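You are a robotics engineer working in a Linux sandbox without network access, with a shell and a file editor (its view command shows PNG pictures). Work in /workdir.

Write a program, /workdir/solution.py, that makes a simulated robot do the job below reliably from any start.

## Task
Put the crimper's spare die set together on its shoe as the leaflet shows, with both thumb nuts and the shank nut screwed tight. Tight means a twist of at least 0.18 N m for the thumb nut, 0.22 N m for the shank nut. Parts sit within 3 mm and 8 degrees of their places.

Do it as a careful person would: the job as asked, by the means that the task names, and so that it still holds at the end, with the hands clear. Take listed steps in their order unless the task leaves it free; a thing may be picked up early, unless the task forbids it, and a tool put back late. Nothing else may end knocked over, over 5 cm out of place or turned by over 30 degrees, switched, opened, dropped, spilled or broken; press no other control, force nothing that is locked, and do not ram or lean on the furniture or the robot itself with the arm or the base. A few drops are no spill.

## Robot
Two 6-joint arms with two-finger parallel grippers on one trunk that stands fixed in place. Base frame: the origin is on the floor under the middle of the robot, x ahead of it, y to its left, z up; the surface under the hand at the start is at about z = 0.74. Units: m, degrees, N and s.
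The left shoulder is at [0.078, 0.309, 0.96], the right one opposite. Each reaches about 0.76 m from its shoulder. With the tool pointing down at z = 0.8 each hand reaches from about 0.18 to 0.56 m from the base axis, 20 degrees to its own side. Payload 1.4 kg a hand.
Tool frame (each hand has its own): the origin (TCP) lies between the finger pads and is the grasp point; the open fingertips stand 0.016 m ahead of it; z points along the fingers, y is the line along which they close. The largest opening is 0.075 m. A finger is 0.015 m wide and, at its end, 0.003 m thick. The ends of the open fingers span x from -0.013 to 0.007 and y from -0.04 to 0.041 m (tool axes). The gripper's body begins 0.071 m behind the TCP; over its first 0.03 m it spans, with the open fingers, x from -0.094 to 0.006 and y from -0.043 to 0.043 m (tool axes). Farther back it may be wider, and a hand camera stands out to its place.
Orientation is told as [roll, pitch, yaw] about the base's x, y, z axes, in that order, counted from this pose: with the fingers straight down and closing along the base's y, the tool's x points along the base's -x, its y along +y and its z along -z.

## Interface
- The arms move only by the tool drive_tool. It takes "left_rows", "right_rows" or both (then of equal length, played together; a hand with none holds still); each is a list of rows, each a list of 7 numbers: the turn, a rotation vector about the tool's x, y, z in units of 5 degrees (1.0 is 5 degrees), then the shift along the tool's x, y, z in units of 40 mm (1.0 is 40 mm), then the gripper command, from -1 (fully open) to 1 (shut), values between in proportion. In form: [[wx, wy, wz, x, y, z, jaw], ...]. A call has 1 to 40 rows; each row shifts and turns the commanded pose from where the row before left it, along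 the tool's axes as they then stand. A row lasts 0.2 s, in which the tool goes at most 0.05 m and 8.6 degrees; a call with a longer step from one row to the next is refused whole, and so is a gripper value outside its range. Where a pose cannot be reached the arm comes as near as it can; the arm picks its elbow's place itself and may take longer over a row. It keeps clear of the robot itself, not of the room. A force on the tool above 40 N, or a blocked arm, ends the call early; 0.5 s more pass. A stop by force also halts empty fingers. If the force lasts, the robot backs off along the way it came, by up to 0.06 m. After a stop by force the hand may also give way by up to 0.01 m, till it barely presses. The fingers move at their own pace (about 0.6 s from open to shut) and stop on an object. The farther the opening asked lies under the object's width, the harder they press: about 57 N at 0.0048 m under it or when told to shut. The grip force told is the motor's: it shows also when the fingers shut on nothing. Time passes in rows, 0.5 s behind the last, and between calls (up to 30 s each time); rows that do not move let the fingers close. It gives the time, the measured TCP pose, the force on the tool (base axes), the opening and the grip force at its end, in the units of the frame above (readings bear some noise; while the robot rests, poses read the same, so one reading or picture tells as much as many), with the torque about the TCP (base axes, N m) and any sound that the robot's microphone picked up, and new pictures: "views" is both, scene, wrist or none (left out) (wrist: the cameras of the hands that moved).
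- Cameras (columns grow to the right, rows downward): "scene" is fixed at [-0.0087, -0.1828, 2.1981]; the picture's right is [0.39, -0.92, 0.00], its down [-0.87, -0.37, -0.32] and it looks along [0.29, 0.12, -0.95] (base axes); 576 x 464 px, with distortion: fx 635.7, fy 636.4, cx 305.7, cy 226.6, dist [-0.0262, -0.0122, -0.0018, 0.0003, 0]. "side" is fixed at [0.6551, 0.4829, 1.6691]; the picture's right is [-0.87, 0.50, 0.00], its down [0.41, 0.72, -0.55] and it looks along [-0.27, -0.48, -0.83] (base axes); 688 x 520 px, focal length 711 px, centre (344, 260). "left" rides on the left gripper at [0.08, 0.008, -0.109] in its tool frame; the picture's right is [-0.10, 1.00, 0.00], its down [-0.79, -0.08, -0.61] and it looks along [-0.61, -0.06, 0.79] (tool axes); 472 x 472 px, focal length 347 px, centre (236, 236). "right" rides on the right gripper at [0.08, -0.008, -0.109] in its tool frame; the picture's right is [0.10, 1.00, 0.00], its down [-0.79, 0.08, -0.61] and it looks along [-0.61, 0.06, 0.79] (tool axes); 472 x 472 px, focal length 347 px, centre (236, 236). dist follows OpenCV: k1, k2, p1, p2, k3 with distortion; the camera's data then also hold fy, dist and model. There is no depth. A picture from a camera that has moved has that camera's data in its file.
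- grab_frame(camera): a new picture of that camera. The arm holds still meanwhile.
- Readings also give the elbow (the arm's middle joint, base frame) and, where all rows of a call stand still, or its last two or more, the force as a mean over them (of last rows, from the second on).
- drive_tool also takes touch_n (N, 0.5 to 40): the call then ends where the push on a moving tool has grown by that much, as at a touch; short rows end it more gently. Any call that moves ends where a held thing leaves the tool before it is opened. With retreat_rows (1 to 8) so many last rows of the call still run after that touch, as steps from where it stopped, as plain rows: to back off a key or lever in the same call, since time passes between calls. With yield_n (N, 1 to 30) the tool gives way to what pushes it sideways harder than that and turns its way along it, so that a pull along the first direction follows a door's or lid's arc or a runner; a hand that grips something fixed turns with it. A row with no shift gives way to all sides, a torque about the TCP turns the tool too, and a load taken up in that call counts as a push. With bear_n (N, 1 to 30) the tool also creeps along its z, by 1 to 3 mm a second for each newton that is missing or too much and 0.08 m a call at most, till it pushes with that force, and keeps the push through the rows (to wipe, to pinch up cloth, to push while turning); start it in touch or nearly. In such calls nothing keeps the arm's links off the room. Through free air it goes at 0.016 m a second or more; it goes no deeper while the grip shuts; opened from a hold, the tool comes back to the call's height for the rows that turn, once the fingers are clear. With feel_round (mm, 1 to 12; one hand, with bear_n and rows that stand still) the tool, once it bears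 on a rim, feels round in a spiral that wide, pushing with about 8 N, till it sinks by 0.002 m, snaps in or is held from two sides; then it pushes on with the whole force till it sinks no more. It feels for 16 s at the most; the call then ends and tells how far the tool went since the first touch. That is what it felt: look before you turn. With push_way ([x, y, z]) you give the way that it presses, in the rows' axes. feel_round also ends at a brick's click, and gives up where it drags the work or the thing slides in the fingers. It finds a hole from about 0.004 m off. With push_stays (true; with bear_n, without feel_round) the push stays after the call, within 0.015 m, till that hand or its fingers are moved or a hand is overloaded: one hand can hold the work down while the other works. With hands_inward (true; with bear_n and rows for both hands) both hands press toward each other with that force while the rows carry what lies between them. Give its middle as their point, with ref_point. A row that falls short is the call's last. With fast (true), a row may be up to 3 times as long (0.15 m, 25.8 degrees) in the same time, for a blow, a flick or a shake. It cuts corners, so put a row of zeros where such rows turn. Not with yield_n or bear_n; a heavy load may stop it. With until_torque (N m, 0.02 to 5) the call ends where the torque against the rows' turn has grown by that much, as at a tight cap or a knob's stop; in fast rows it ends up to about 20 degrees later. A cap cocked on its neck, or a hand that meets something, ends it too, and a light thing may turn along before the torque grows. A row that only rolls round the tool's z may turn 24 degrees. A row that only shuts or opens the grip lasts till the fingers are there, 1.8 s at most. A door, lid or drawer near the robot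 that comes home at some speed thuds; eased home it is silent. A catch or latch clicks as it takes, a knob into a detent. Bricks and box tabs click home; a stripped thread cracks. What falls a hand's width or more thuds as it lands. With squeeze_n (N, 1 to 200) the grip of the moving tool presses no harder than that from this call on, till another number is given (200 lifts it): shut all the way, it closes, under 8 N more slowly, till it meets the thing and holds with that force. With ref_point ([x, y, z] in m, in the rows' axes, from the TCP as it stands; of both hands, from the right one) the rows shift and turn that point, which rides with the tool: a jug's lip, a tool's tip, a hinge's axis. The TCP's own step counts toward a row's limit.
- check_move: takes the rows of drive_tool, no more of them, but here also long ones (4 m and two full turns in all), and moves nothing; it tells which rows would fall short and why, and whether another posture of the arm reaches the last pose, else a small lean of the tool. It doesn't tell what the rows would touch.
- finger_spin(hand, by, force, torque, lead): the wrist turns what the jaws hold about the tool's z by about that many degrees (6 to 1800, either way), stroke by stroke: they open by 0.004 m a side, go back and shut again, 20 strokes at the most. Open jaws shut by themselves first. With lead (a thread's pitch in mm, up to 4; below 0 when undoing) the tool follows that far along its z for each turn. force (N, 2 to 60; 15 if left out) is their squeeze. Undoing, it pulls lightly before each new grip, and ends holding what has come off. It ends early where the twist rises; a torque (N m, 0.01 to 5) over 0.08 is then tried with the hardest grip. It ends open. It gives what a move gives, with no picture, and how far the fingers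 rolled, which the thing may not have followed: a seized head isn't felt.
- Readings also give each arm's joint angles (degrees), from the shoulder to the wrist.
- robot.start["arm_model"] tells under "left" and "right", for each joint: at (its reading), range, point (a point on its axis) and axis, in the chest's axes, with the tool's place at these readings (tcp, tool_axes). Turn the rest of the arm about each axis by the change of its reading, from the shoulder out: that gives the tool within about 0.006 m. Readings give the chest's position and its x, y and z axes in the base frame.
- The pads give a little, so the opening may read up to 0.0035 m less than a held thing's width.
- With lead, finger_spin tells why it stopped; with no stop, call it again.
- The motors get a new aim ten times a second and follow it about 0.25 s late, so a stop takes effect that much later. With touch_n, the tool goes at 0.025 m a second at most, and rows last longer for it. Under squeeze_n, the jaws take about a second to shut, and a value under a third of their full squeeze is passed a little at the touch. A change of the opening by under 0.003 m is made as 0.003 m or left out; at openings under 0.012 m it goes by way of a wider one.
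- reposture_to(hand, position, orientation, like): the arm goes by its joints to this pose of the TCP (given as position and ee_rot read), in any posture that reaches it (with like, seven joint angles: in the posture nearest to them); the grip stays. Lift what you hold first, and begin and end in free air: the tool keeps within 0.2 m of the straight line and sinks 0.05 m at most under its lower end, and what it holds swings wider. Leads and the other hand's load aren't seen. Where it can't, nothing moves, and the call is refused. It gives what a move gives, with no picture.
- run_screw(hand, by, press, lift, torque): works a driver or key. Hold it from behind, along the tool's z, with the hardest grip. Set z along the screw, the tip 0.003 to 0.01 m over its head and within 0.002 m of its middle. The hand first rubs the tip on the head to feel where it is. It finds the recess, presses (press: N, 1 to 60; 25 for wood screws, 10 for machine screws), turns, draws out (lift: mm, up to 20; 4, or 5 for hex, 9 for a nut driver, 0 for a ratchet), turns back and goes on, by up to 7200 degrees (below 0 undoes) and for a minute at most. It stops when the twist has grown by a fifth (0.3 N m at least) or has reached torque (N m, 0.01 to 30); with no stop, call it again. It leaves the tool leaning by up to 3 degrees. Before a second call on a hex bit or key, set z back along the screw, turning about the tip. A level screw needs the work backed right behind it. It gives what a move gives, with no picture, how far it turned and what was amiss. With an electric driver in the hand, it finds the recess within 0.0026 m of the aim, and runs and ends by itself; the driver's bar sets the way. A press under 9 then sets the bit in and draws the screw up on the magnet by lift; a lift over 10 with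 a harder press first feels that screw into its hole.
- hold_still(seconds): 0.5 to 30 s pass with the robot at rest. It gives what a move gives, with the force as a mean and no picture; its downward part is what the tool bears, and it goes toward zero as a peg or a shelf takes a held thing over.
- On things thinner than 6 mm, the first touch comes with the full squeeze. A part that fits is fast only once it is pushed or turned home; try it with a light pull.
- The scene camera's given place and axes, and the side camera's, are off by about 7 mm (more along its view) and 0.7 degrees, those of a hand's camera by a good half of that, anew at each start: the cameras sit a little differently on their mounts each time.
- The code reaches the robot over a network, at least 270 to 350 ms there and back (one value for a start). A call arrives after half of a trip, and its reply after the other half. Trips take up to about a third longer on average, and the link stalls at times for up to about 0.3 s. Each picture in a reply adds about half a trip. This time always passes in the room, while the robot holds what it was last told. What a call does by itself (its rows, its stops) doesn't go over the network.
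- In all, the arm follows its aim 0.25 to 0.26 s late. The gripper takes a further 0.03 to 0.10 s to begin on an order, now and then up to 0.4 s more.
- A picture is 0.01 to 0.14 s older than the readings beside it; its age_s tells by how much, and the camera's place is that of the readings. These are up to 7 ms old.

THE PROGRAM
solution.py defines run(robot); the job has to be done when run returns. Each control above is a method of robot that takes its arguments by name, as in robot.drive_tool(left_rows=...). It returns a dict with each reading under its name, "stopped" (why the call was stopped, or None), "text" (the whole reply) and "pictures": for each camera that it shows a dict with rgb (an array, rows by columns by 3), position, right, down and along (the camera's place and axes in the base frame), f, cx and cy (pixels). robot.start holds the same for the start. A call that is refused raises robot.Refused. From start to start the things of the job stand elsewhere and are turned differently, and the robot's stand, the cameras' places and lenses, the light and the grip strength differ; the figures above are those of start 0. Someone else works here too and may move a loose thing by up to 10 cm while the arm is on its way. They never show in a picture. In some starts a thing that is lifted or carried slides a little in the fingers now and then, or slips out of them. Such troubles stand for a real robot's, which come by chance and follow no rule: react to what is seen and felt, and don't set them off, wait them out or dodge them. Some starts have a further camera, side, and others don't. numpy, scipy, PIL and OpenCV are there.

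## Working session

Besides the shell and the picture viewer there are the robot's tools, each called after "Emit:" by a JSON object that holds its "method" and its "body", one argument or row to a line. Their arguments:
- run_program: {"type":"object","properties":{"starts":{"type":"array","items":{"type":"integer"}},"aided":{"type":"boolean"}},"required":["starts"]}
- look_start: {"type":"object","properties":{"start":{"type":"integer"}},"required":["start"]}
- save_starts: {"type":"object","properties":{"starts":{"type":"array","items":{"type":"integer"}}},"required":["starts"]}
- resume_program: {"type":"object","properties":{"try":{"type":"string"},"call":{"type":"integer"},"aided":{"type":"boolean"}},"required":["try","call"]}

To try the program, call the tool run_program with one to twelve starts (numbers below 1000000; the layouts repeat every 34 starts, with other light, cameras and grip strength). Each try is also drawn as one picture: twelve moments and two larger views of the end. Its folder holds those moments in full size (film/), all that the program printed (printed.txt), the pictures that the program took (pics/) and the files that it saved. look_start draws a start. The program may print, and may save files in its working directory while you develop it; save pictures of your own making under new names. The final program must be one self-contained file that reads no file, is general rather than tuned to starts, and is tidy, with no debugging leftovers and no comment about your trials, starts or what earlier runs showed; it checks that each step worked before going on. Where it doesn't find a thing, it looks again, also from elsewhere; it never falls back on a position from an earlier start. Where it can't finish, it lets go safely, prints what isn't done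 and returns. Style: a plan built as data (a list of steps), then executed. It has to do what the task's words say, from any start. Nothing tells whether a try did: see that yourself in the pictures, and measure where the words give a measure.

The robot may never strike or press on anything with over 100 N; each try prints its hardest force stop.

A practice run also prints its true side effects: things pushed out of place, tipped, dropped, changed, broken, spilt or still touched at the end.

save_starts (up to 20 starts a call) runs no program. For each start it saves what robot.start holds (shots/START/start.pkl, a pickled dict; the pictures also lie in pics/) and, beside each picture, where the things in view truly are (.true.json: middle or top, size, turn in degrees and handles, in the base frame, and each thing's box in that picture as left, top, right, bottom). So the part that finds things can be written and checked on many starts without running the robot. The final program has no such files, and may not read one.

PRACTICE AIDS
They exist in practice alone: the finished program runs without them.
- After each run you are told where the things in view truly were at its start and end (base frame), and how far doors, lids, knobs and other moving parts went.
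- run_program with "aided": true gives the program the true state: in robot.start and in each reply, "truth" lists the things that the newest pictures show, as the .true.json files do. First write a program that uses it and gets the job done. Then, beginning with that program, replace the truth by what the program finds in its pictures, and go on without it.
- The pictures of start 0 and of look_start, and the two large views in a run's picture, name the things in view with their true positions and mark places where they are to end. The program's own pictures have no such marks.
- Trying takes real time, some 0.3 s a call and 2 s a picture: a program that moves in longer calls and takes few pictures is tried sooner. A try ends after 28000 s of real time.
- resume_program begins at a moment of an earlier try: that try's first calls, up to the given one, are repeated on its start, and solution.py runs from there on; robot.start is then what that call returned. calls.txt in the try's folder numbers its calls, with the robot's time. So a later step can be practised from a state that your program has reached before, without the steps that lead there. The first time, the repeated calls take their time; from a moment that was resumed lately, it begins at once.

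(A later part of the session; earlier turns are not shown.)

```bash
cd /workdir/runs/004_start0; ls . pics film; head -75 printed.txt | cut -c1-700; head -5 calls.txt | cut -c1-300
```

```text
.:
calls.txt
film
film.png
pics
printed.txt
solution.py

film:
00_0s.png
01_5s.png
02_11s.png
03_17s.png
04_23s.png
05_30s.png
06_30s.png
07_36s.png
08_41s.png
09_46s.png
10_53s.png
11_54s.png

pics:
000_left.json
000_left.png
000_right.json
000_right.png
000_scene.json
000_scene.png
000_side.json
000_side.png
026_right.json
026_right.png
027_right.json
027_right.png
029_right.json
029_right.png
030_right.json
030_right.png
031_right.json
031_right.png
033_right.json
033_right.png
034_right.json
034_right.png
035_right.json
035_right.png
037_right.json
037_right.png
038_right.json
038_right.png
040_right.json
040_right.png
041_right.json
041_right.png
042_right.json
042_right.png
042_scene.json
042_scene.png
/workdir/runs/004_start0 3.13.15 (main, Aug  5 2026, 12:25:43) [GCC 15.3.0] 2 ['Refused', 'start']
right n 3 t 1.5 err mm [0.  0.9 2.7] rot [ 0.3 -0.3  0.2] F [0.1, 0.6, 0.5] None real 0.86
t: 1.5
left_position: [0.2834, 0.4321, 0.971]
left_ee_rot: [0.1, -0.3, 0.2]
left_contact_force: [-0.3, 0.6, 0.8]
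left_wrist_torque: [-0.02, -0.02, 0.03]
left_width: 0.0751
left_grip_force: 0.0
left_joint angles: [-26.4, 5.4, 0.0, 100.9, 73.3, 90.0, -26.2]
left_elbow: [0.1, 0.32, 1.223]
right_position: [0.29, -0.1571, 0.9027]
right_ee_rot: [0.3, -0.3, 0.2]
right_contact_force: [0.1, 0.6, 0.5]
right_wrist_torque: [0.02, 0.04, 0.01]
right_width: 0.0751
right_grip_force: 0.1
right_joint angles: [27.5, 10.3, 0.0, 111.1, 58.2, 89.8, 27.3]
right_elbow: [0.12, -0.269, 1.2201]
right joints allow a turn about the tool's z of: [90.0, -150.0]
chest position: [-0.0002, 0.0002, 0.9599]
chest axes: [[1.0, 0.0, 0.0], [0.0, 1.0, 0.0], [0.0, 0.0, 1.0]]
{'stopped': None, 't': 1.5, 'left_position': [0.2834, 0.4321, 0.971], 'left_ee_rot': [0.1, -0.3, 0.2], 'left_contact_force': [-0.3, 0.6, 0.8], 'left_wrist_torque': [-0.02, -0.02, 0.03], 'left_width': 0.0751, 'left_grip_force': 0.0, 'left_joint angles': [-26.4, 5.4, 0.0, 100.9, 73.3, 90.0, -26.2], 'left_elbow': [0.1, 0.32, 1.223], 'right_position': [0.29, -0.1571, 0.9027], 'right_ee_rot': [0.3, -0.3, 0.2], 'right_contact_force': [0.1, 0.6, 0.5], 'right_wrist_torque': [0.02, 0.04, 0.01], 'right_width': 0.0751, 'right_grip_force': 0.1, 'right_joint angles': [27.5, 10.3, 0.0, 111.1, 58.2, 89.8, 27.3], 'right_elbow': [0.12, -0.269, 1.2201], "right joints allow a turn about the tool's z of": [90.0
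right n 1 t 2.7 err mm [-0.1  1.   2.7] rot [ 0.3 -0.2  0.2] F [0.3, 0.0, 0.6] None real 0.62
right n 1 t 3.9 err mm [-0.1  1.   2.6] rot [ 0.3 -0.2  0.2] F [0.4, 0.2, 0.9] None real 0.6
right n 1 t 5.1 err mm [-0.2  1.   2.6] rot [ 0.3 -0.2  0.2] F [0.9, 0.6, -0.4] None real 0.62
right n 1 t 6.3 err mm [-1.   0.6  2.5] rot [ 0.3 -0.2  0.1] F [0.1, -0.8, -0.8] None real 0.73
right n 1 t 7.5 err mm [-1.9  0.5  1.5] rot [0.2 0.  0.1] F [0.3, 0.5, 0.2] None real 0.56
right n 1 t 8.7 err mm [-2.7  0.2  0.7] rot [ 0.1  0.2 -0. ] F [-1.2, -1.0, 0.2] None real 0.64
right n 1 t 9.9 err mm [-3.6  0.2  0.7] rot [ 0.1  0.2 -0. ] F [-0.8, -0.9, -0.7] None real 0.62
right n 1 t 11.1 err mm [-3.5  0.7  0.5] rot [ 0.1  0.2 -0. ] F [-1.2, -0.8, 0.0] None real 0.56
right n 1 t 12.3 err mm [-3.2  1.1  0.7] rot [ 0.1  0.1 -0. ] F [-1.1, 0.1, 0.0] None real 0.69
right n 1 t 13.4 err mm [-2.4  1.4  0.7] rot [0.1 0.1 0.1] F [-0.3, -0.5, -0.3] None real 0.56
right n 1 t 14.6 err mm [-1.4  1.4  0.7] rot [0.1 0.1 0.1] F [-0.4, 0.5, 0.4] None real 0.55
right n 1 t 15.8 err mm [-0.4  1.4  0.7] rot [0.1 0.1 0.1] F [-0.3, -0.3, -1.2] None real 0.55
right n 1 t 17.0 err mm [0.4 1.7 0.6] rot [0.1 0.1 0.2] F [1.9, 0.0, 0.1] None real 0.59
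right n 1 t 18.2 err mm [1.3 1.4 0.4] rot [0.1 0.1 0.1] F [1.7, 0.1, -0.1] None real 0.79
right n 1 t 19.4 err mm [ 0.4  0.9 -0.5] rot [-0.   0.4  0.2] F [0.4, 0.3, 0.2] None real 0.62
right n 1 t 20.7 err mm [ 0.1  1.  -2.3] rot [-0.   0.4  0.3] F [1.2, -0.3, -1.2] None real 0.63
right n 1 t 21.9 err mm [-0.8  0.5 -3.8] rot [-0.1  0.6  0.2] F [0.6, 0.2, 0.3] None real 0.64
right n 1 t 23.1 err mm [-2.  -0.6 -4.6] rot [-0.2  0.8  0.2] F [1.3, 0.3, -1.4] None real 0.63
right n 1 t 24.3 err mm [-2.1 -0.4 -5.2] rot [-0.3  0.9  0.2] F [0.6, 0.7, -1.0] None real 0.8
{'stopped': None, 'text': 'right hand would fall short: row 1 (row 1: joint 4 at its end (1 is at the shoulder); short by 0.121 m and 0.0 degrees; no clear posture reaches the last pose from here; it does with the tool turned by [0.0, -30.0, 0.0] degrees about the base axes)', 'right hand would fall short': 'row 1 (row 1: joint 4 at its end (1 is at the shoulder); short by 0.121 m and 0.0 degrees; no clear posture reaches the last pose from here; it does with the tool turned by [0.0, -30.0, 0.0] degrees about the base axes)', 'pictures': {}}
right n 10 t 27.6 err mm [-4.   1.4  2.5] rot [ 0.1  0.3 -0. ] F [-1.7, -0.7, -0.7] None real 1.79
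right n 4 t 29.6 err mm [-1.8 -0.7  5.2] rot [ 0.2 -0.3  0.5] F [-2.5, -0.3, -0.9] None real 1.32
right n 4 t 31.1 err mm [  0.7 -32.3  15.5] rot [ 1.2 -2.   0.5] F [-0.4, -0.8, 0.5] None real 1.26
right n 3 t 32.4 err mm [  -1.5 -112.7    4.5] rot [ 0.4 -0.5  0.3] F [-1.0, -0.4, 0.5] None real 0.9
right n 10 t 35.5 err mm [  -4.5 -110.2   -5.5] rot [-0.3  1.1 -0.5] F [0.7, 0.5, -0.4] None real 1.77
right n 4 t 37.5 err mm [  -3.1 -109.1    0.2] rot [ 0.  -0.3  0.4] F [-1.0, -0.3, -0.3] None real 1.25
right n 4 t 39.4 err mm [  -4.5 -110.2   -0.4] rot [ 0.2 -0.4  0.5] F [-1.5, -1.4, -0.6] None real 1.17
right n 3 t 41.2 err mm [  -3.8 -109.5    0.8] rot [ 0.3 -0.3  0.4] F [-0.9, -0.4, -0.2] None real 1.07
right n 10 t 44.3 err mm [  -4.9 -110.    -5.3] rot [-0.3  0.2 -0.6] F [1.0, 0.3, 0.4] None real 1.78
right n 4 t 46.3 err mm [  -1.4 -109.4    1.8] rot [ 0.4 -0.8  0.6] F [-0.5, 0.1, -0.2] None real 1.17
right n 4 t 48.2 err mm [  -3.  -108.     1.1] rot [ 0.5 -0.3  0.6] F [-1.1, -0.4, -0.1] None real 1.23
right n 3 t 49.9 err mm [  -2.7 -108.8    1.4] rot [ 0.6 -0.3  0.6] F [-1.5, -0.8, -0.3] None real 1.17
t: 49.9
left_position: [0.2834, 0.4323, 0.971]
left_ee_rot: [0.1, -0.3, 0.2]
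left_contact_force: [-0.2, -0.5, -0.1]
left_wrist_torque: [-0.02, 0.0, 0.01]
left_width: 0.0751
left_grip_force: 0.0
left_joint angles: [-26.4, 5.4, 0.0, 100.9, 73.3, 90.0, -26.2]
left_elbow: [0.1, 0.32, 1.223]
right_position: [0.4973, -0.0488, 0.8614]
right_ee_rot: [0.7, -30.3, 0.2]
right_contact_force: [-1.5, -0.8, -0.3]
right_wrist_torque: [-0.01, -0.01, -0.03]
right_width: 0.0751
right_grip_force: 0.1
right_joint angles: [32.5, 39.7, 0.0, 80.2, 33.5, 105.0, 28.5]
right_elbow: [0.219, -0.199, 1.1629]
right joints allow a turn about the tool's z of: [90.0, -150.0]
chest position: [-0.0002, 0.0002, 0.9599]
chest axes: [[1.0, 0.0, 0.0], [0.0, 1.0, 0.0], [0.0, 0.0, 1.0]]
1 1.5 s drive_tool
2 2.7 s drive_tool
3 3.9 s drive_tool
4 5.1 s drive_tool
5 6.3 s drive_tool
```

```bash
cd /workdir; cat > tmp/mont.py <<'E'
import sys
from PIL import Image, ImageDraw
def mont(files,out,cols=4,scale=1.0,rot=0,crop=None):
    ims=[Image.open(f).convert('RGB') for f in files]
    if crop: ims=[i.crop(crop) for i in ims]
    ims=[i.rotate(rot,expand=True).resize((int(i.width*scale),int(i.height*scale)),Image.LANCZOS) for i in ims]
    w=max(i.width for i in ims);h=max(i.height for i in ims)
    W=Image.new('RGB',(w*min(cols,len(ims)),h*((len(ims)+cols-1)//cols)))
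    for k,i in enumerate(ims):
        ImageDraw.Draw(i).text((3,3),files[k].split('/')[-1],fill=(255,255,0))
        W.paste(i,((k%cols)*w,(k//cols)*h))
    W.save(out)
if __name__=='__main__':
    import argparse
    a=argparse.ArgumentParser(); a.add_argument('files',nargs='+'); a.add_argument('-o',default='/workdir/tmp/m.png'); a.add_argument('-c',type=int,default=4); a.add_argument('-s',type=float,default=1); a.add_argument('-r',type=int,default=0); a.add_argument('--crop',type=int,nargs=4)
    a=a.parse_args(); mont(a.files,a.o,a.c,a.s,a.r,a.crop)
E
python3 tmp/mont.py runs/004_start0/pics/0[234]*_right.png -c 5 -s 0.8 -r 180
```

```text
(no output)
```

View /workdir/tmp/m.png

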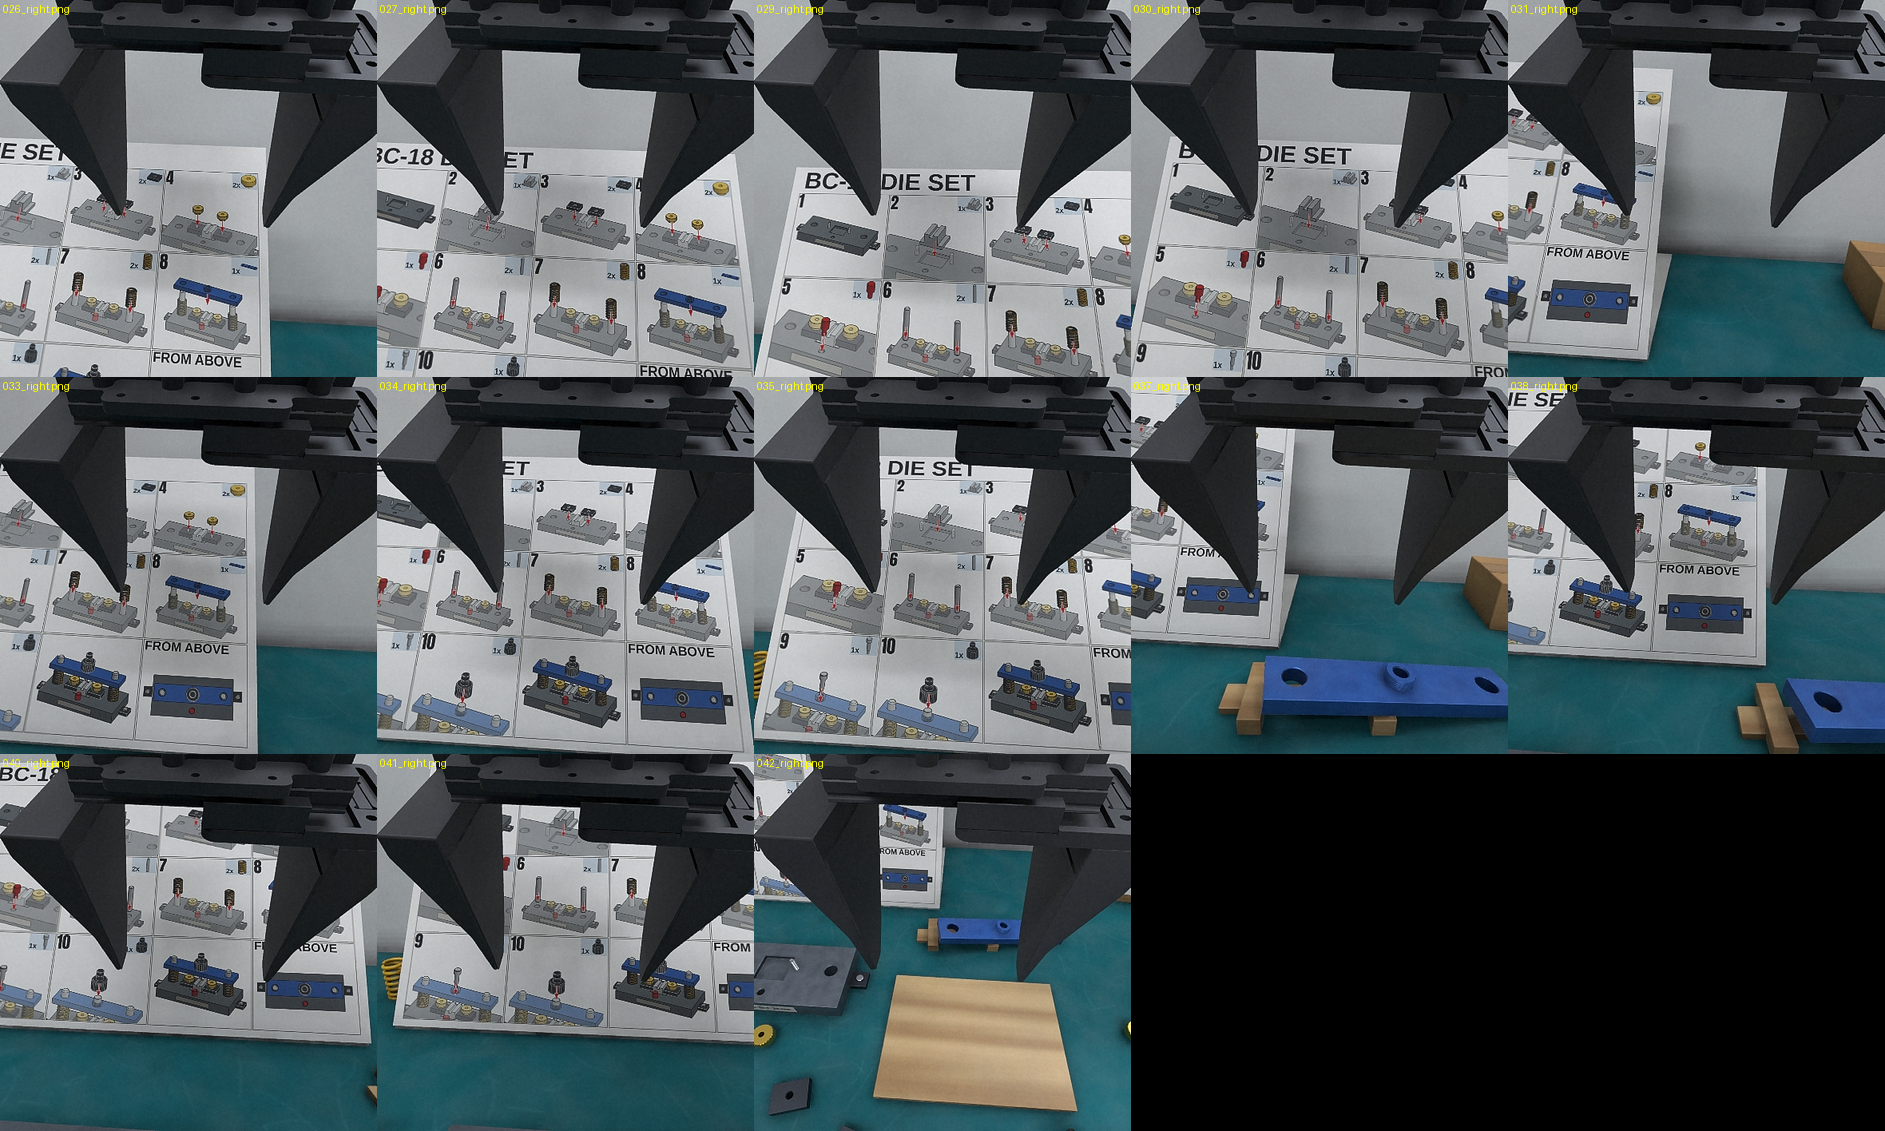

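```bash
cd /workdir; python3 - <<'E'
from PIL import Image
P='runs/004_start0/pics/'
def c(n,box,s=4): 
    im=Image.open(P+n+'_right.png').rotate(180).crop(box); return im.resize((im.width*s,im.height*s),Image.LANCZOS)
W=Image.new('RGB',(1800,1400))
W.paste(c('029',(20,230,470,472)),(0,0))
W.paste(c('034',(20,330,470,440)),(0,960))
W.save('tmp/a.png')
W=Image.new('RGB',(1800,1400))
W.paste(c('027',(150,190,470,440),4),(0,0))
W.paste(c('035',(0,310,200,460),4),(0,800+0))
W.paste(c('033',(30,330,330,460),4),(700,880))
W.save('tmp/b.png')
E
```

```text
(no output)
```

View /workdir/tmp/a.png

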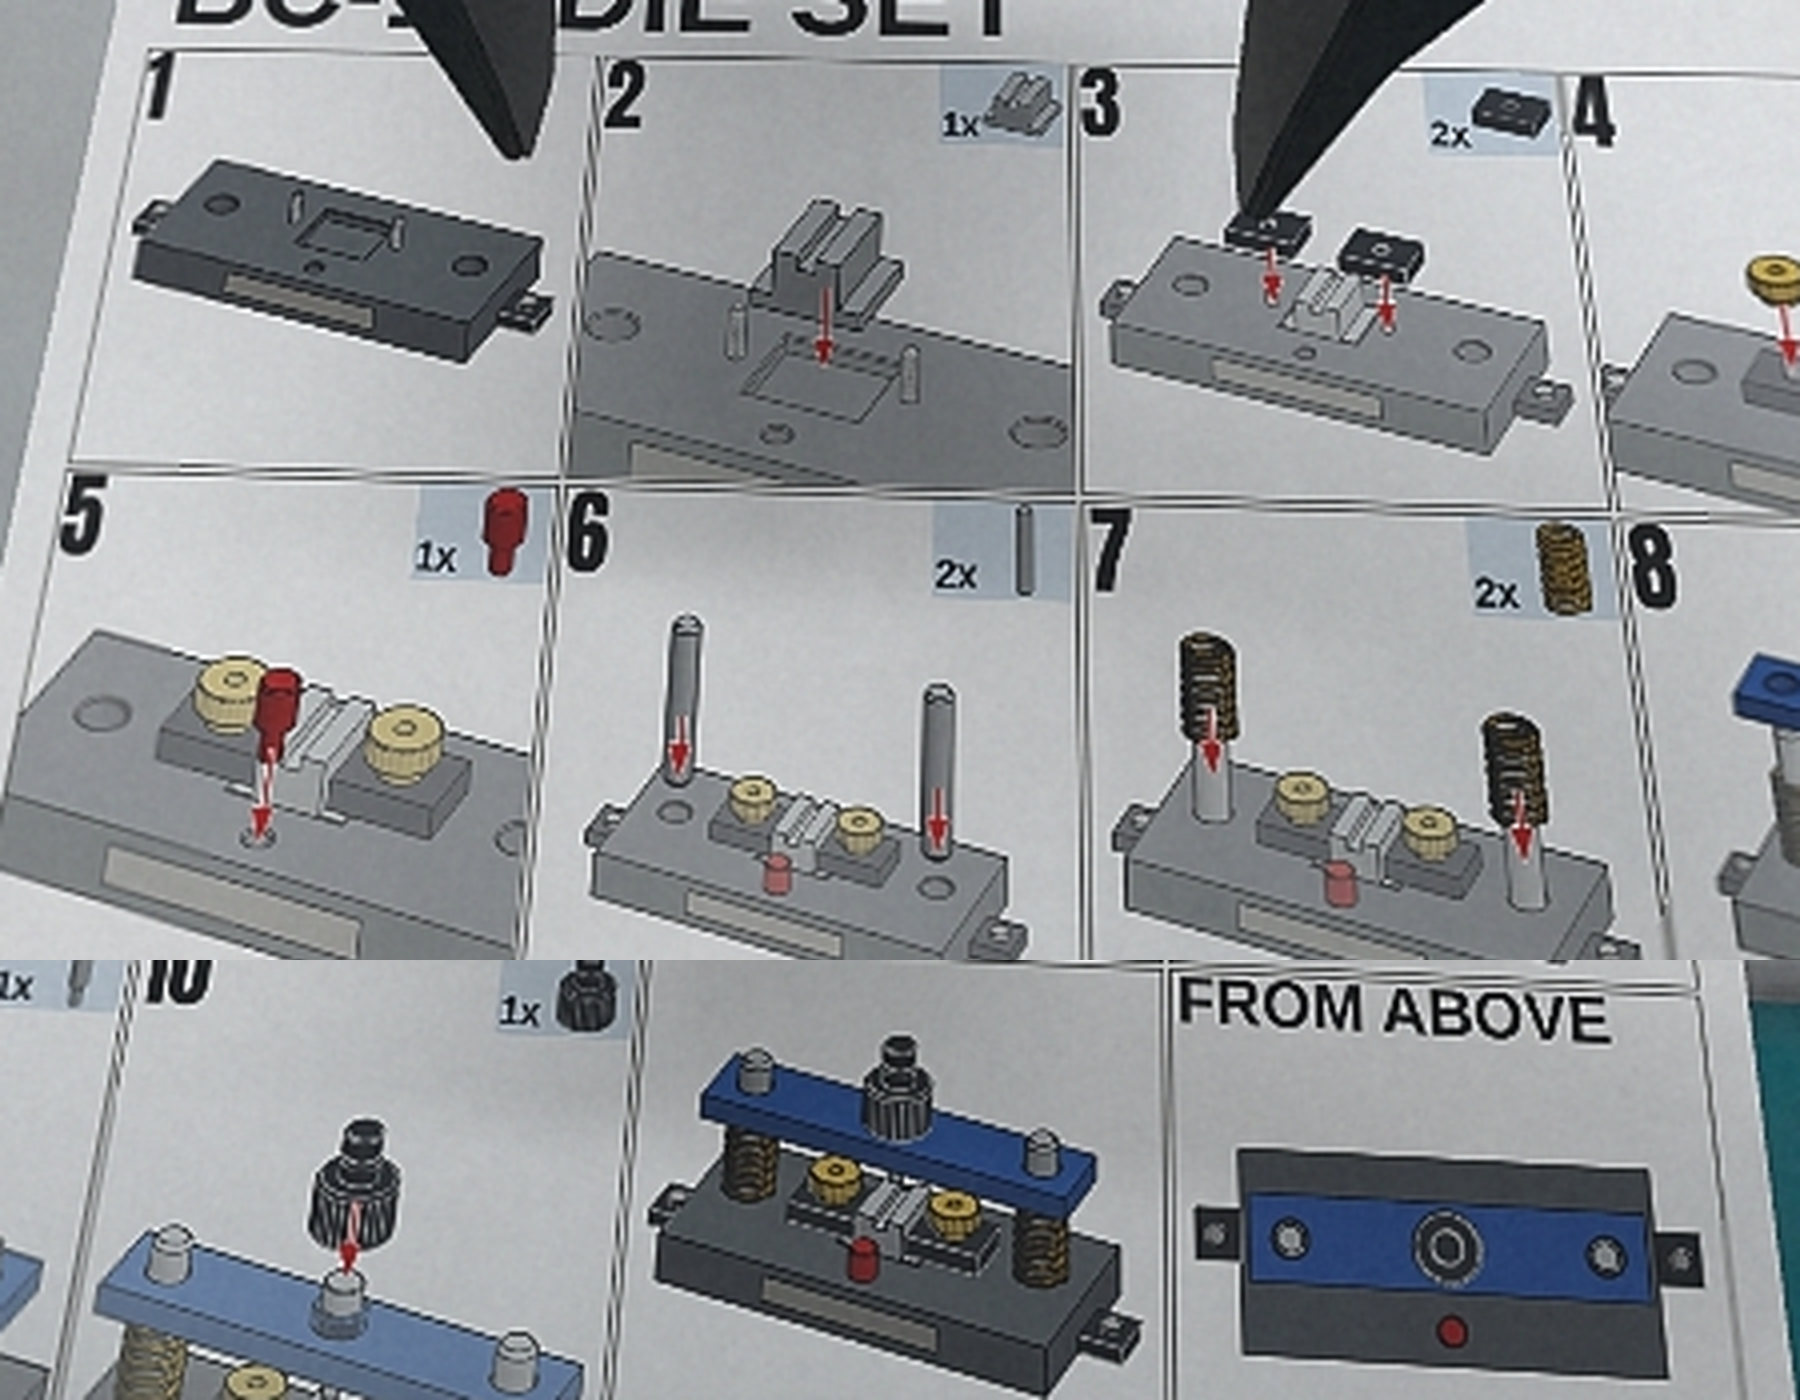

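View /workdir/tmp/b.png

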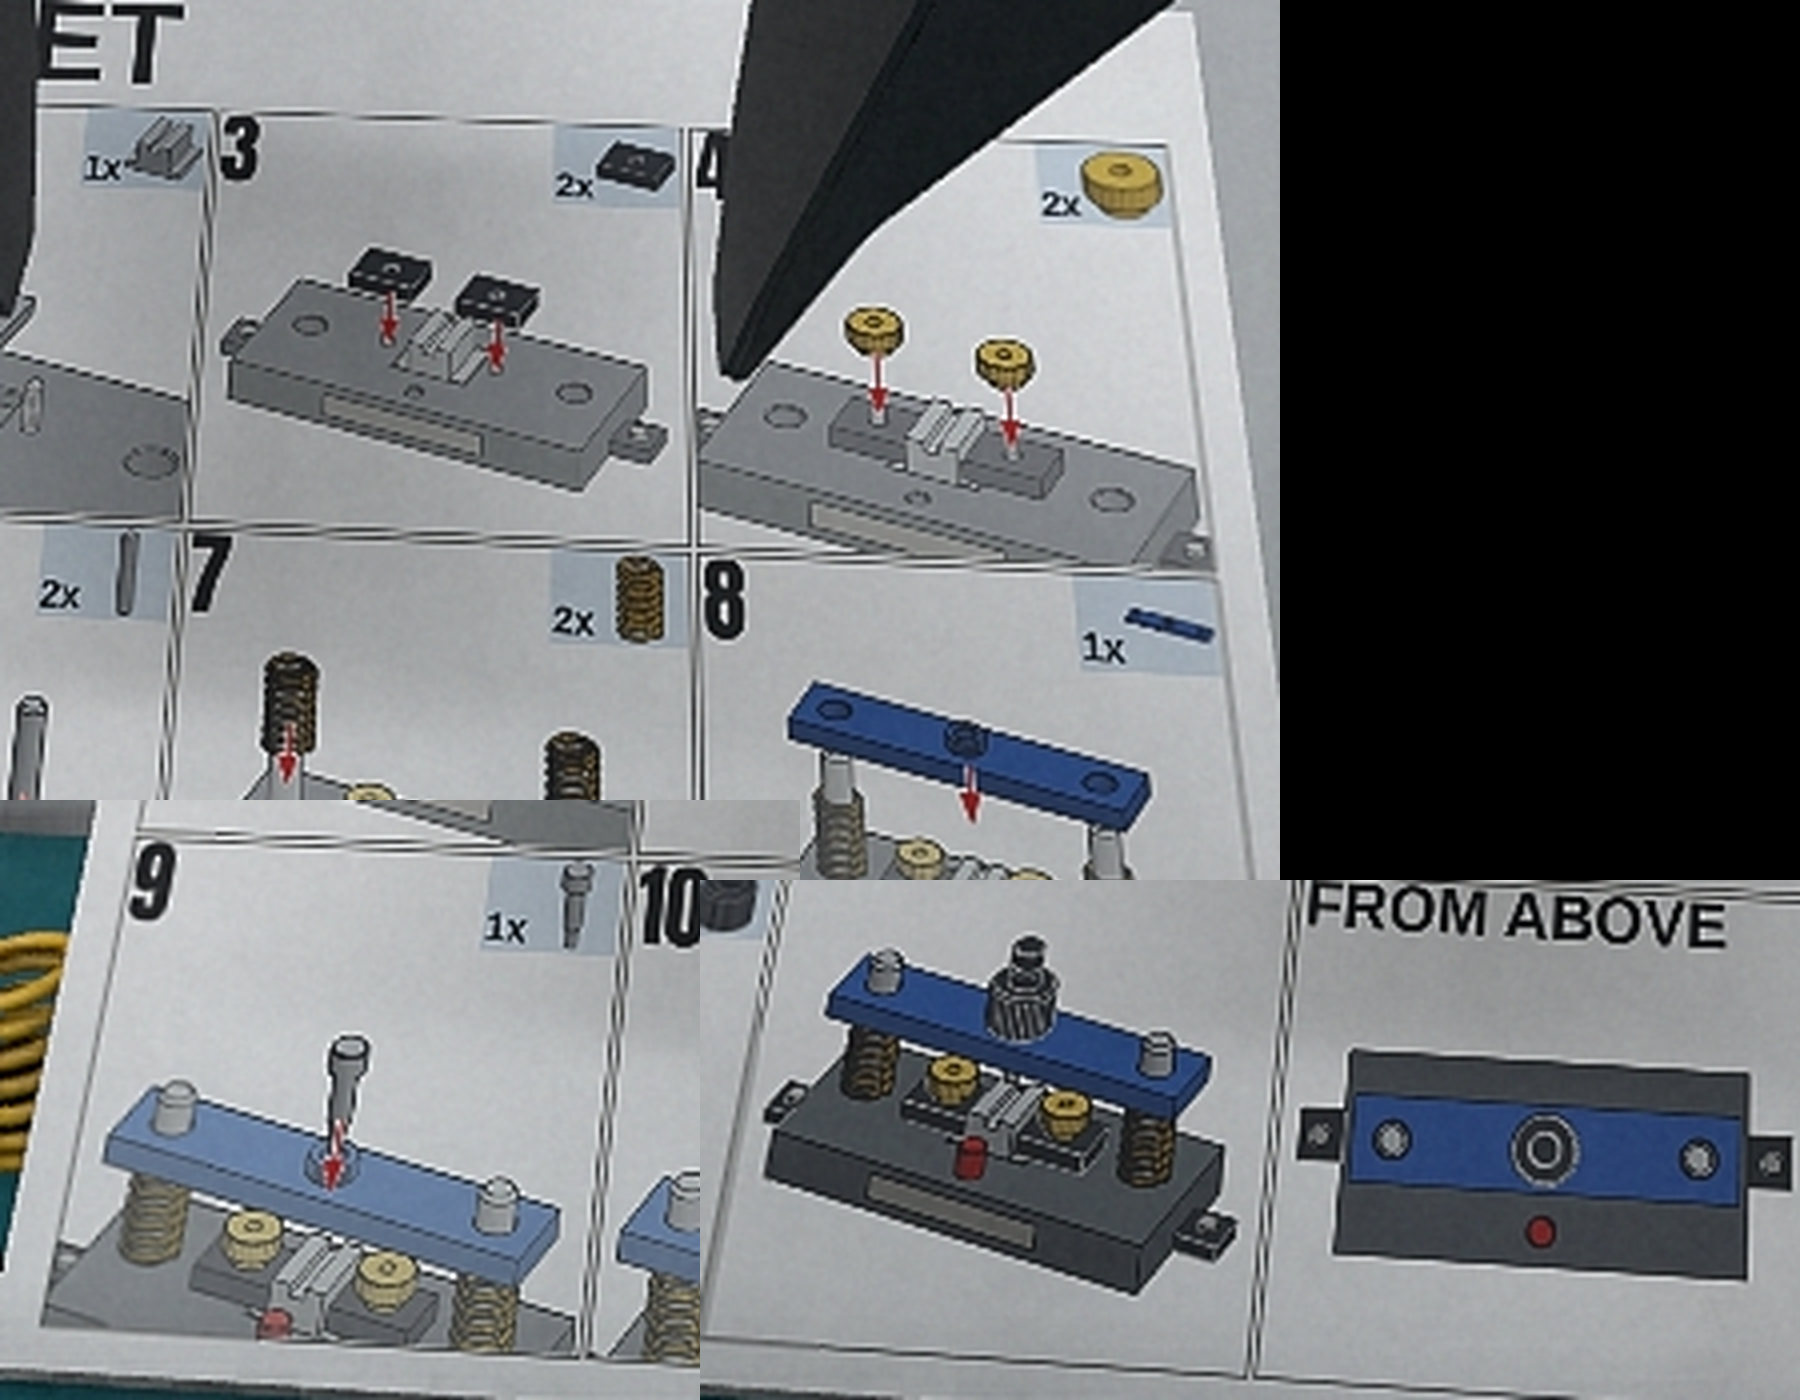

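```bash
cd /workdir; cat > src/kin.py <<'E'
import numpy as np
from scipy.spatial.transform import Rotation as Rot
DEG=np.pi/180
R0=np.diag([-1.,1,-1])
def rx(a): c,s=np.cos(a),np.sin(a); return np.array([[1,0,0],[0,c,-s],[0,s,c]])
def ry(a): c,s=np.cos(a),np.sin(a); return np.array([[c,0,s],[0,1,0],[-s,0,c]])
def rz(a): c,s=np.cos(a),np.sin(a); return np.array([[c,-s,0],[s,c,0],[0,0,1]])
def pose(R,p):
    T=np.eye(4); T[:3,:3]=R; T[:3,3]=p; return T
def inv(T): return pose(T[:3,:3].T,-T[:3,:3].T@T[:3,3])
def R_of(rpy): return Rot.from_euler('xyz',rpy,degrees=True).as_matrix()@R0
def Rtool(yaw,tilt): return rz(yaw*DEG)@ry(-tilt*DEG)@R0
BASE={'left':np.array([.06,.3,.96]),'right':np.array([.06,-.3,.96])}
SH,L1,L2,KINK,L3=0.02,0.264,0.25224,13.761*DEG,0.074
TCP=np.array([0.0442,0,0.1663])
LO=np.array([-148,-88,15,-88,-88,-118])*DEG; HI=np.array([148,118,175,88,88,118])*DEG
def canon(h,j):
    s=1 if h=='right' else -1
    return np.array([s*j[0],j[1],j[3],j[4],-s*(j[5]-90),s*j[6]])*DEG
def fk(h,q):
    a,b,c=q[1],q[1]+q[2]-KINK,q[1]+q[2]+q[3]
    w=np.array([SH+L1*np.sin(a)+L2*np.sin(b)+L3*np.sin(c),0,L1*np.cos(a)+L2*np.cos(b)+L3*np.cos(c)])
    R=rz(q[0])@ry(c-np.pi)@rx(q[4])@R0@rz(q[5])
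    return pose(R,BASE[h]+rz(q[0])@w+R@TCP)
def ik(h,T):
    R=T[:3,:3]; w=T[:3,3]-R@TCP-BASE[h]
    az=np.arctan2(w[1],w[0]); Ra=rz(-az)@R; z=Ra[:,2]
    a6=np.arcsin(np.clip(z[1],-1,1)); c=np.pi+np.arctan2(-z[0],-z[2])
    M=(ry(c-np.pi)@rx(a6)@R0).T@Ra; roll=np.arctan2(M[1,0],M[0,0])
    r=np.hypot(w[0],w[1])-SH-L3*np.sin(c); u=w[2]-L3*np.cos(c)
    k=(r*r+u*u-L1*L1-L2*L2)/(2*L1*L2)
    if abs(k)>1: return None
    e=np.arccos(k); q2=np.arctan2(r,u)-np.arctan2(L2*np.sin(e),L1+L2*np.cos(e))
    return np.array([az,q2,e+KINK,c-q2-e-KINK,a6,roll])
def ok(q,m=2*DEG): return q is not None and (q>LO+m).all() and (q<HI-m).all()
def read(r,h): return pose(R_of(r[h+'_ee_rot']),r[h+'_position'])
def rows_for(T0,Ts,jaw):
    rows=[]
    for T in Ts:
        D=inv(T0)@T
        rows.append([float(x) for x in list(Rot.from_matrix(D[:3,:3]).as_rotvec()/DEG/5)+list(D[:3,3]/0.04)+[jaw]])
        T0=T
    return rows
class Dev:
    def __init__(s,robot):
        s.r=robot; s.log=[('start',None,robot.start)]; s.last=robot.start
        s.cmd={h:read(robot.start,h) for h in BASE}; s.jaw={h:-1 for h in BASE}
    def goq(s,h,q,views='none',rest=1,speed=1.,**kw):
        q0=ik(h,s.cmd[h])
        n=1
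        while True:
            Ts=[fk(h,q0+(q-q0)*(i+1)/n) for i in range(n)]
            rows=rows_for(s.cmd[h],Ts,s.jaw[h]); a=np.array(rows)
            if np.linalg.norm(a[:,:3],axis=1).max()<1.6*speed and np.linalg.norm(a[:,3:6],axis=1).max()<1.0*speed: break
            n+=1
        rows+=[[0.]*6+[s.jaw[h]]]*rest
        while rows:
            r=s.r.drive_tool(**{h+'_rows':rows[:40]},views=views if len(rows)<=40 else 'none',**kw); rows=rows[40:]
        s.cmd[h]=Ts[-1]; s.last=r; s.log.append((h,q,r))
        if r['stopped'] or 'short' in r['text']: print('!!',r['stopped'],r['text'][-400:])
        return r
    def go(s,h,T,**kw):
        q=ik(h,T)
        if not ok(q): print('unreachable',h,T[:3,3]); return None
        return s.goq(h,q,**kw)
    def save(s):
        import pickle; pickle.dump(s.log,open('log.pkl','wb'))
E
cat > solution.py <<'E'
import sys; sys.path.insert(0,'/workdir/src')
from kin import *
import time
def run(robot):
    print('real',time.time())
    d=Dev(robot)
    rng=np.random.default_rng(0)
    park={'left':pose(Rtool(40,0),[0.22,0.45,1.0]),'right':pose(Rtool(-40,0),[0.22,-0.45,1.0])}
    for h in park: d.go(h,park[h])
    robot.grab_frame(camera='scene')
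    for h,s in (('right',-1),('left',1)):
        for (x,y,z,yaw,tilt) in [(0.35,0.3,0.95,0,0),(0.42,0.3,0.93,0,-15),(0.45,0.2,0.9,-30,0),(0.42,0.1,0.9,-40,0),(0.42,0.05,0.9,-10,15),(0.45,0.0,0.9,-30,20),
               (0.35,0.2,0.9,-80,0),(0.35,0.25,0.9,60,0),(0.3,0.1,0.92,-20,-15),(0.45,0.3,0.9,-90,-10),(0.4,0.15,0.9,30,10),(0.5,0.25,0.9,0,20),(0.36,0.1,0.88,-30,0)]:
            d.go(h,pose(Rtool(yaw*s,tilt),[x,y*s,z]),views='wrist')
        if h=='right':
            q0=ik(h,d.cmd[h])
            for k in [1,2,3,4,5,6,5,4,3,2,1,0,-1,-2,-3,-4,-5,-6,-5,-4,-3,-2,-1,0,1,2]:
                d.goq(h,q0+k*0.3*DEG*np.array([1,1,-1,1,1,1]),views='wrist' if k%3==0 else 'none')
        d.go(h,park[h])
    d.save()
    print('real',time.time())
E
python3 - <<'E'
import sys; sys.path.insert(0,'/workdir/src')
from kin import *
import pickle
for s in range(6):
    d=pickle.load(open(f'/workdir/shots/{s}/start.pkl','rb'))
    for h in BASE:
        T=read(d,h); q=canon(h,d['arm_model'][h]['at']); F=fk(h,q)
        print(h,((F[:3,3]-T[:3,3])*1000).round(1),((ik(h,T)-q)/DEG).round(2), (inv(T)@np.r_[d['pictures'][h]['position'],1]).round(4),d['pictures'][h]['f'],d['pictures'][h]['rgb'].shape)
E
```

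```text
left [-0.2 -0.  -0.1] [ 0.01  0.05 -0.08  0.04 -0.03  0.02] [ 0.08    0.0089 -0.1096  1.    ] 347.0 (472, 472, 3)
right [-0.3  0.3  0. ] [-0.07  0.03 -0.03 -0.    0.02 -0.11] [ 0.0799 -0.0075 -0.11    1.    ] 347.0 (472, 472, 3)
left [-0.3  0.   0.2] [ 0.04  0.08 -0.06  0.01 -0.04 -0.  ] [ 0.0798  0.0072 -0.1097  1.    ] 347.0 (472, 472, 3)
right [-0.2 -0.2  0.1] [-0.01  0.07 -0.07  0.    0.05 -0.06] [ 0.0803 -0.0082 -0.1098  1.    ] 347.0 (472, 472, 3)
left [-0.3 -0.1  0.1] [-0.02  0.11 -0.08  0.02  0.01 -0.04] [ 0.0796  0.0073 -0.1096  1.    ] 347.0 (472, 472, 3)
right [-0.1 -0.2 -0.1] [ 0.02  0.07 -0.09  0.05  0.03 -0.01] [ 0.0784 -0.0079 -0.1073  1.    ] 347.0 (472, 472, 3)
left [-0.2 -0.   0. ] [-0.01  0.04 -0.05  0.    0.05  0.02] [ 0.0809  0.0083 -0.1098  1.    ] 347.0 (472, 472, 3)
right [-0.1  0.1  0.2] [-0.04 -0.02  0.07 -0.07  0.01 -0.02] [ 0.08   -0.0076 -0.1101  1.    ] 347.0 (472, 472, 3)
left [ 0.1 -0.1  0.1] [ 0.02 -0.05  0.07 -0.07 -0.01  0.04] [ 0.0791  0.007  -0.1101  1.    ] 347.0 (472, 472, 3)
right [-0.2 -0.2 -0.1] [ 0.05  0.11 -0.14  0.08 -0.03  0.02] [ 0.0803 -0.0081 -0.1098  1.    ] 347.0 (472, 472, 3)
left [-0.2 -0.  -0.1] [ 0.03  0.07 -0.11  0.08 -0.03  0.06] [ 0.0811  0.0072 -0.1095  1.    ] 347.0 (472, 472, 3)
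right [-0.1  0.1  0. ] [-0.01  0.05 -0.05  0.05 -0.02  0.01] [ 0.0802 -0.0076 -0.1097  1.    ] 347.0 (472, 472, 3)
```

Emit:
{"method": "run_program", "body": {
  "starts": [0,2,8,29],
  "aided": true
}}

```text
start 0: the program ran to its end; ended at 110 s after 55 calls; force stops 0; side effects: none; picture: runs/005_start0/film.png
truly, at the start (base frame, m): die block middle [0.33, -0.025, 0.751], turned -141.0 degrees; die clamp middle [0.293, -0.155, 0.745], turned 105.0 degrees; guide pillar middle [0.374, 0.202, 0.794], turned -85.0 degrees; die spring middle [0.651, 0.165, 0.762], turned 100.0 degrees; die clamp middle [0.252, -0.231, 0.745], turned -107.0 degrees; guide pillar middle [0.381, 0.112, 0.794], turned -85.0 degrees; die spring middle [0.455, 0.068, 0.762], turned 119.0 degrees; strip stop pin middle [0.434, 0.267, 0.753], turned 73.0 degrees; punch plate middle [0.528, -0.388, 0.763], turned 100.0 degrees; curling punch middle [0.255, -0.007, 0.763], turned -169.0 degrees; thumb nut middle [0.351, -0.1, 0.747], turned -93.0 degrees; thumb nut middle [0.386, -0.542, 0.747], turned 0.0 degrees; shank nut middle [0.254, -0.439, 0.757], turned -132.0 degrees; die parts board middle [0.372, -0.345, 0.744], turned -90.0 degrees; pin holder middle [0.338, 0.154, 0.754], turned -85.0 degrees; plate rest middle [0.529, -0.329, 0.747], turned -86.0 degrees
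truly, at the end (base frame, m): die block middle [0.33, -0.025, 0.751], turned -141.0 degrees; die clamp middle [0.293, -0.155, 0.745], turned 105.0 degrees; guide pillar middle [0.374, 0.202, 0.794], turned -85.0 degrees; die spring middle [0.651, 0.165, 0.762], turned 100.0 degrees; die clamp middle [0.252, -0.231, 0.745], turned -107.0 degrees; guide pillar middle [0.381, 0.112, 0.794], turned -85.0 degrees; die spring middle [0.455, 0.068, 0.762], turned 119.0 degrees; strip stop pin middle [0.434, 0.267, 0.753], turned 73.0 degrees; punch plate middle [0.528, -0.388, 0.763], turned 100.0 degrees; curling punch middle [0.255, -0.007, 0.763], turned -169.0 degrees; thumb nut middle [0.351, -0.1, 0.747], turned -93.0 degrees; thumb nut middle [0.386, -0.542, 0.747], turned 0.0 degrees; shank nut middle [0.254, -0.439, 0.757], turned -132.0 degrees; die parts board middle [0.372, -0.345, 0.744], turned -90.0 degrees; pin holder middle [0.338, 0.154, 0.754], turned -85.0 degrees; plate rest middle [0.529, -0.329, 0.747], turned -86.0 degrees
real 1798406154.1984599
unreachable right [ 0.42 -0.3   0.93]
unreachable left [0.42 0.3  0.93]
real 1798406225.016935

start 2: the program ran to its end; ended at 118 s after 55 calls; force stops 0; side effects: none; picture: runs/005_start2/film.png
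truly, at the start (base frame, m): die block middle [0.41, -0.247, 0.751], turned 178.0 degrees; die clamp middle [0.674, 0.091, 0.745], turned 154.0 degrees; guide pillar middle [0.675, 0.269, 0.794], turned -95.0 degrees; die spring middle [0.425, 0.346, 0.762], turned 29.0 degrees; die clamp middle [0.422, -0.44, 0.745], turned -97.0 degrees; guide pillar middle [0.667, 0.18, 0.794], turned -95.0 degrees; die spring middle [0.441, 0.166, 0.762], turned -1.0 degrees; strip stop pin middle [0.562, 0.35, 0.753], turned -54.0 degrees; punch plate middle [0.691, -0.053, 0.75], turned -85.0 degrees; curling punch middle [0.436, 0.059, 0.763], turned 64.0 degrees; thumb nut middle [0.584, -0.316, 0.755], turned 16.0 degrees; thumb nut middle [0.652, -0.182, 0.747], turned -100.0 degrees; shank nut middle [0.554, -0.452, 0.757], turned 35.0 degrees; die parts board middle [0.53, -0.302, 0.744], turned -92.0 degrees
truly, at the end (base frame, m): die block middle [0.41, -0.247, 0.751], turned 178.0 degrees; die clamp middle [0.674, 0.091, 0.745], turned 154.0 degrees; guide pillar middle [0.675, 0.269, 0.794], turned -95.0 degrees; die spring middle [0.425, 0.346, 0.762], turned 29.0 degrees; die clamp middle [0.422, -0.44, 0.745], turned -97.0 degrees; guide pillar middle [0.667, 0.18, 0.794], turned -95.0 degrees; die spring middle [0.441, 0.166, 0.762], turned -1.0 degrees; strip stop pin middle [0.562, 0.35, 0.753], turned -54.0 degrees; punch plate middle [0.691, -0.053, 0.75], turned -85.0 degrees; curling punch middle [0.436, 0.059, 0.763], turned 64.0 degrees; thumb nut middle [0.584, -0.316, 0.755], turned 16.0 degrees; thumb nut middle [0.652, -0.182, 0.747], turned -100.0 degrees; shank nut middle [0.554, -0.452, 0.757], turned 35.0 degrees; die parts board middle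 [0.53, -0.302, 0.744], turned -92.0 degrees
real 1798406157.0009675
unreachable right [ 0.42 -0.3   0.93]
unreachable left [0.42 0.3  0.93]
real 1798406231.1695166

start 8: the program ran to its end; ended at 115 s after 55 calls; force stops 0; side effects: none; picture: runs/005_start8/film.png
truly, at the start (base frame, m): die block middle [0.284, -0.272, 0.757], turned 111.0 degrees; die clamp middle [0.28, -0.152, 0.745], turned -160.0 degrees; guide pillar middle [0.536, 0.275, 0.794], turned -87.0 degrees; die spring middle [0.514, 0.04, 0.762], turned 20.0 degrees; die clamp middle [0.398, -0.497, 0.745], turned 40.0 degrees; guide pillar middle [0.541, 0.185, 0.794], turned -87.0 degrees; die spring middle [0.34, -0.004, 0.762], turned 127.0 degrees; strip stop pin middle [0.502, -0.005, 0.747], turned -76.0 degrees; punch plate middle [0.518, -0.185, 0.757], turned -102.0 degrees; curling punch middle [0.43, 0.175, 0.763], turned -173.0 degrees; thumb nut middle [0.567, -0.447, 0.747], turned 8.0 degrees; thumb nut middle [0.278, -0.425, 0.747], turned 117.0 degrees; shank nut middle [0.35, -0.113, 0.757], turned -100.0 degrees; die parts board middle [0.372, -0.345, 0.744], turned -90.0 degrees; pin holder middle [0.499, 0.227, 0.754], turned -87.0 degrees; plate rest middle [0.535, -0.322, 0.747], turned -89.0 degrees
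truly, at the end (base frame, m): die block middle [0.284, -0.272, 0.757], turned 111.0 degrees; die clamp middle [0.28, -0.152, 0.745], turned -160.0 degrees; guide pillar middle [0.536, 0.275, 0.794], turned -87.0 degrees; die spring middle [0.514, 0.04, 0.762], turned 20.0 degrees; die clamp middle [0.398, -0.497, 0.745], turned 40.0 degrees; guide pillar middle [0.541, 0.185, 0.794], turned -87.0 degrees; die spring middle [0.34, -0.004, 0.762], turned 127.0 degrees; strip stop pin middle [0.502, -0.005, 0.747], turned -76.0 degrees; punch plate middle [0.518, -0.185, 0.757], turned -102.0 degrees; curling punch middle [0.43, 0.175, 0.763], turned -173.0 degrees; thumb nut middle [0.567, -0.447, 0.747], turned 8.0 degrees; thumb nut middle [0.278, -0.425, 0.747], turned 117.0 degrees; shank nut middle [0.35, -0.113, 0.757], turned -100.0 degrees; die parts board middle [0.372, -0.345, 0.744], turned -90.0 degrees; plate rest middle [0.535, -0.322, 0.747], turned -89.0 degrees; pin holder middle [0.499, 0.227, 0.754], turned -87.0 degrees
real 1798406156.9087853
unreachable right [ 0.42 -0.3   0.93]
unreachable left [0.42 0.3  0.93]
real 1798406230.8003252

start 29: the program ran to its end; ended at 112 s after 55 calls; force stops 0; side effects: none; picture: runs/005_start29/film.png
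truly, at the start (base frame, m): die block middle [0.342, -0.045, 0.751], turned -156.0 degrees; die clamp middle [0.429, -0.217, 0.753], turned -79.0 degrees; guide pillar middle [0.395, 0.278, 0.794], turned -97.0 degrees; die spring middle [0.475, 0.401, 0.762], turned -138.0 degrees; die clamp middle [0.262, -0.365, 0.745], turned -132.0 degrees; guide pillar middle [0.384, 0.189, 0.794], turned -97.0 degrees; die spring middle [0.487, 0.229, 0.762], turned 52.0 degrees; strip stop pin middle [0.625, 0.287, 0.753], turned -139.0 degrees; punch plate middle [0.276, -0.028, 0.75], turned -92.0 degrees; curling punch middle [0.338, 0.103, 0.763], turned 145.0 degrees; thumb nut middle [0.351, 0.057, 0.747], turned -9.0 degrees; thumb nut middle [0.535, 0.017, 0.747], turned -5.0 degrees; shank nut middle [0.272, -0.158, 0.757], turned 87.0 degrees; pin holder middle [0.35, 0.238, 0.754], turned -97.0 degrees; die parts board middle [0.372, -0.245, 0.744], turned -90.0 degrees; plate rest middle [0.517, -0.245, 0.747], turned -90.0 degrees
truly, at the end (base frame, m): die block middle [0.342, -0.045, 0.751], turned -156.0 degrees; die clamp middle [0.429, -0.217, 0.753], turned -79.0 degrees; guide pillar middle [0.395, 0.278, 0.794], turned -97.0 degrees; die spring middle [0.475, 0.401, 0.762], turned -138.0 degrees; die clamp middle [0.262, -0.365, 0.745], turned -132.0 degrees; guide pillar middle [0.384, 0.189, 0.794], turned -97.0 degrees; die spring middle [0.487, 0.229, 0.762], turned 52.0 degrees; strip stop pin middle [0.625, 0.287, 0.753], turned -139.0 degrees; punch plate middle [0.276, -0.028, 0.75], turned -92.0 degrees; curling punch middle [0.338, 0.103, 0.763], turned 145.0 degrees; thumb nut middle [0.351, 0.057, 0.747], turned -9.0 degrees;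 thumb nut middle [0.535, 0.017, 0.747], turned -5.0 degrees; shank nut middle [0.272, -0.158, 0.757], turned 87.0 degrees; pin holder middle [0.35, 0.238, 0.754], turned -97.0 degrees; die parts board middle [0.372, -0.245, 0.744], turned -90.0 degrees; plate rest middle [0.517, -0.245, 0.747], turned -90.0 degrees
real 1798406157.2029088
unreachable right [ 0.42 -0.3   0.93]
unreachable left [0.42 0.3  0.93]
real 1798406228.7247868
```

```bash
cd /workdir; grep -A34 -E "== strip" tmp/tab.txt | grep -v " t0 "; grep -A34 -E "== guide" tmp/tab.txt | grep -v " t0 .* t0 ";  python3 tmp/mont.py $(ls runs/005_start29/pics/*_right.png | sed -n 2,13p) $(ls runs/005_start29/pics/*_left.png | sed -n 4,11p) -c 5 -s 0.8 -r 180
```

```text
== strip stop pin
8 [0.502, -0.005, 0.747] y-76 t90 z[0.738, 0.755]
== guide pillar
```

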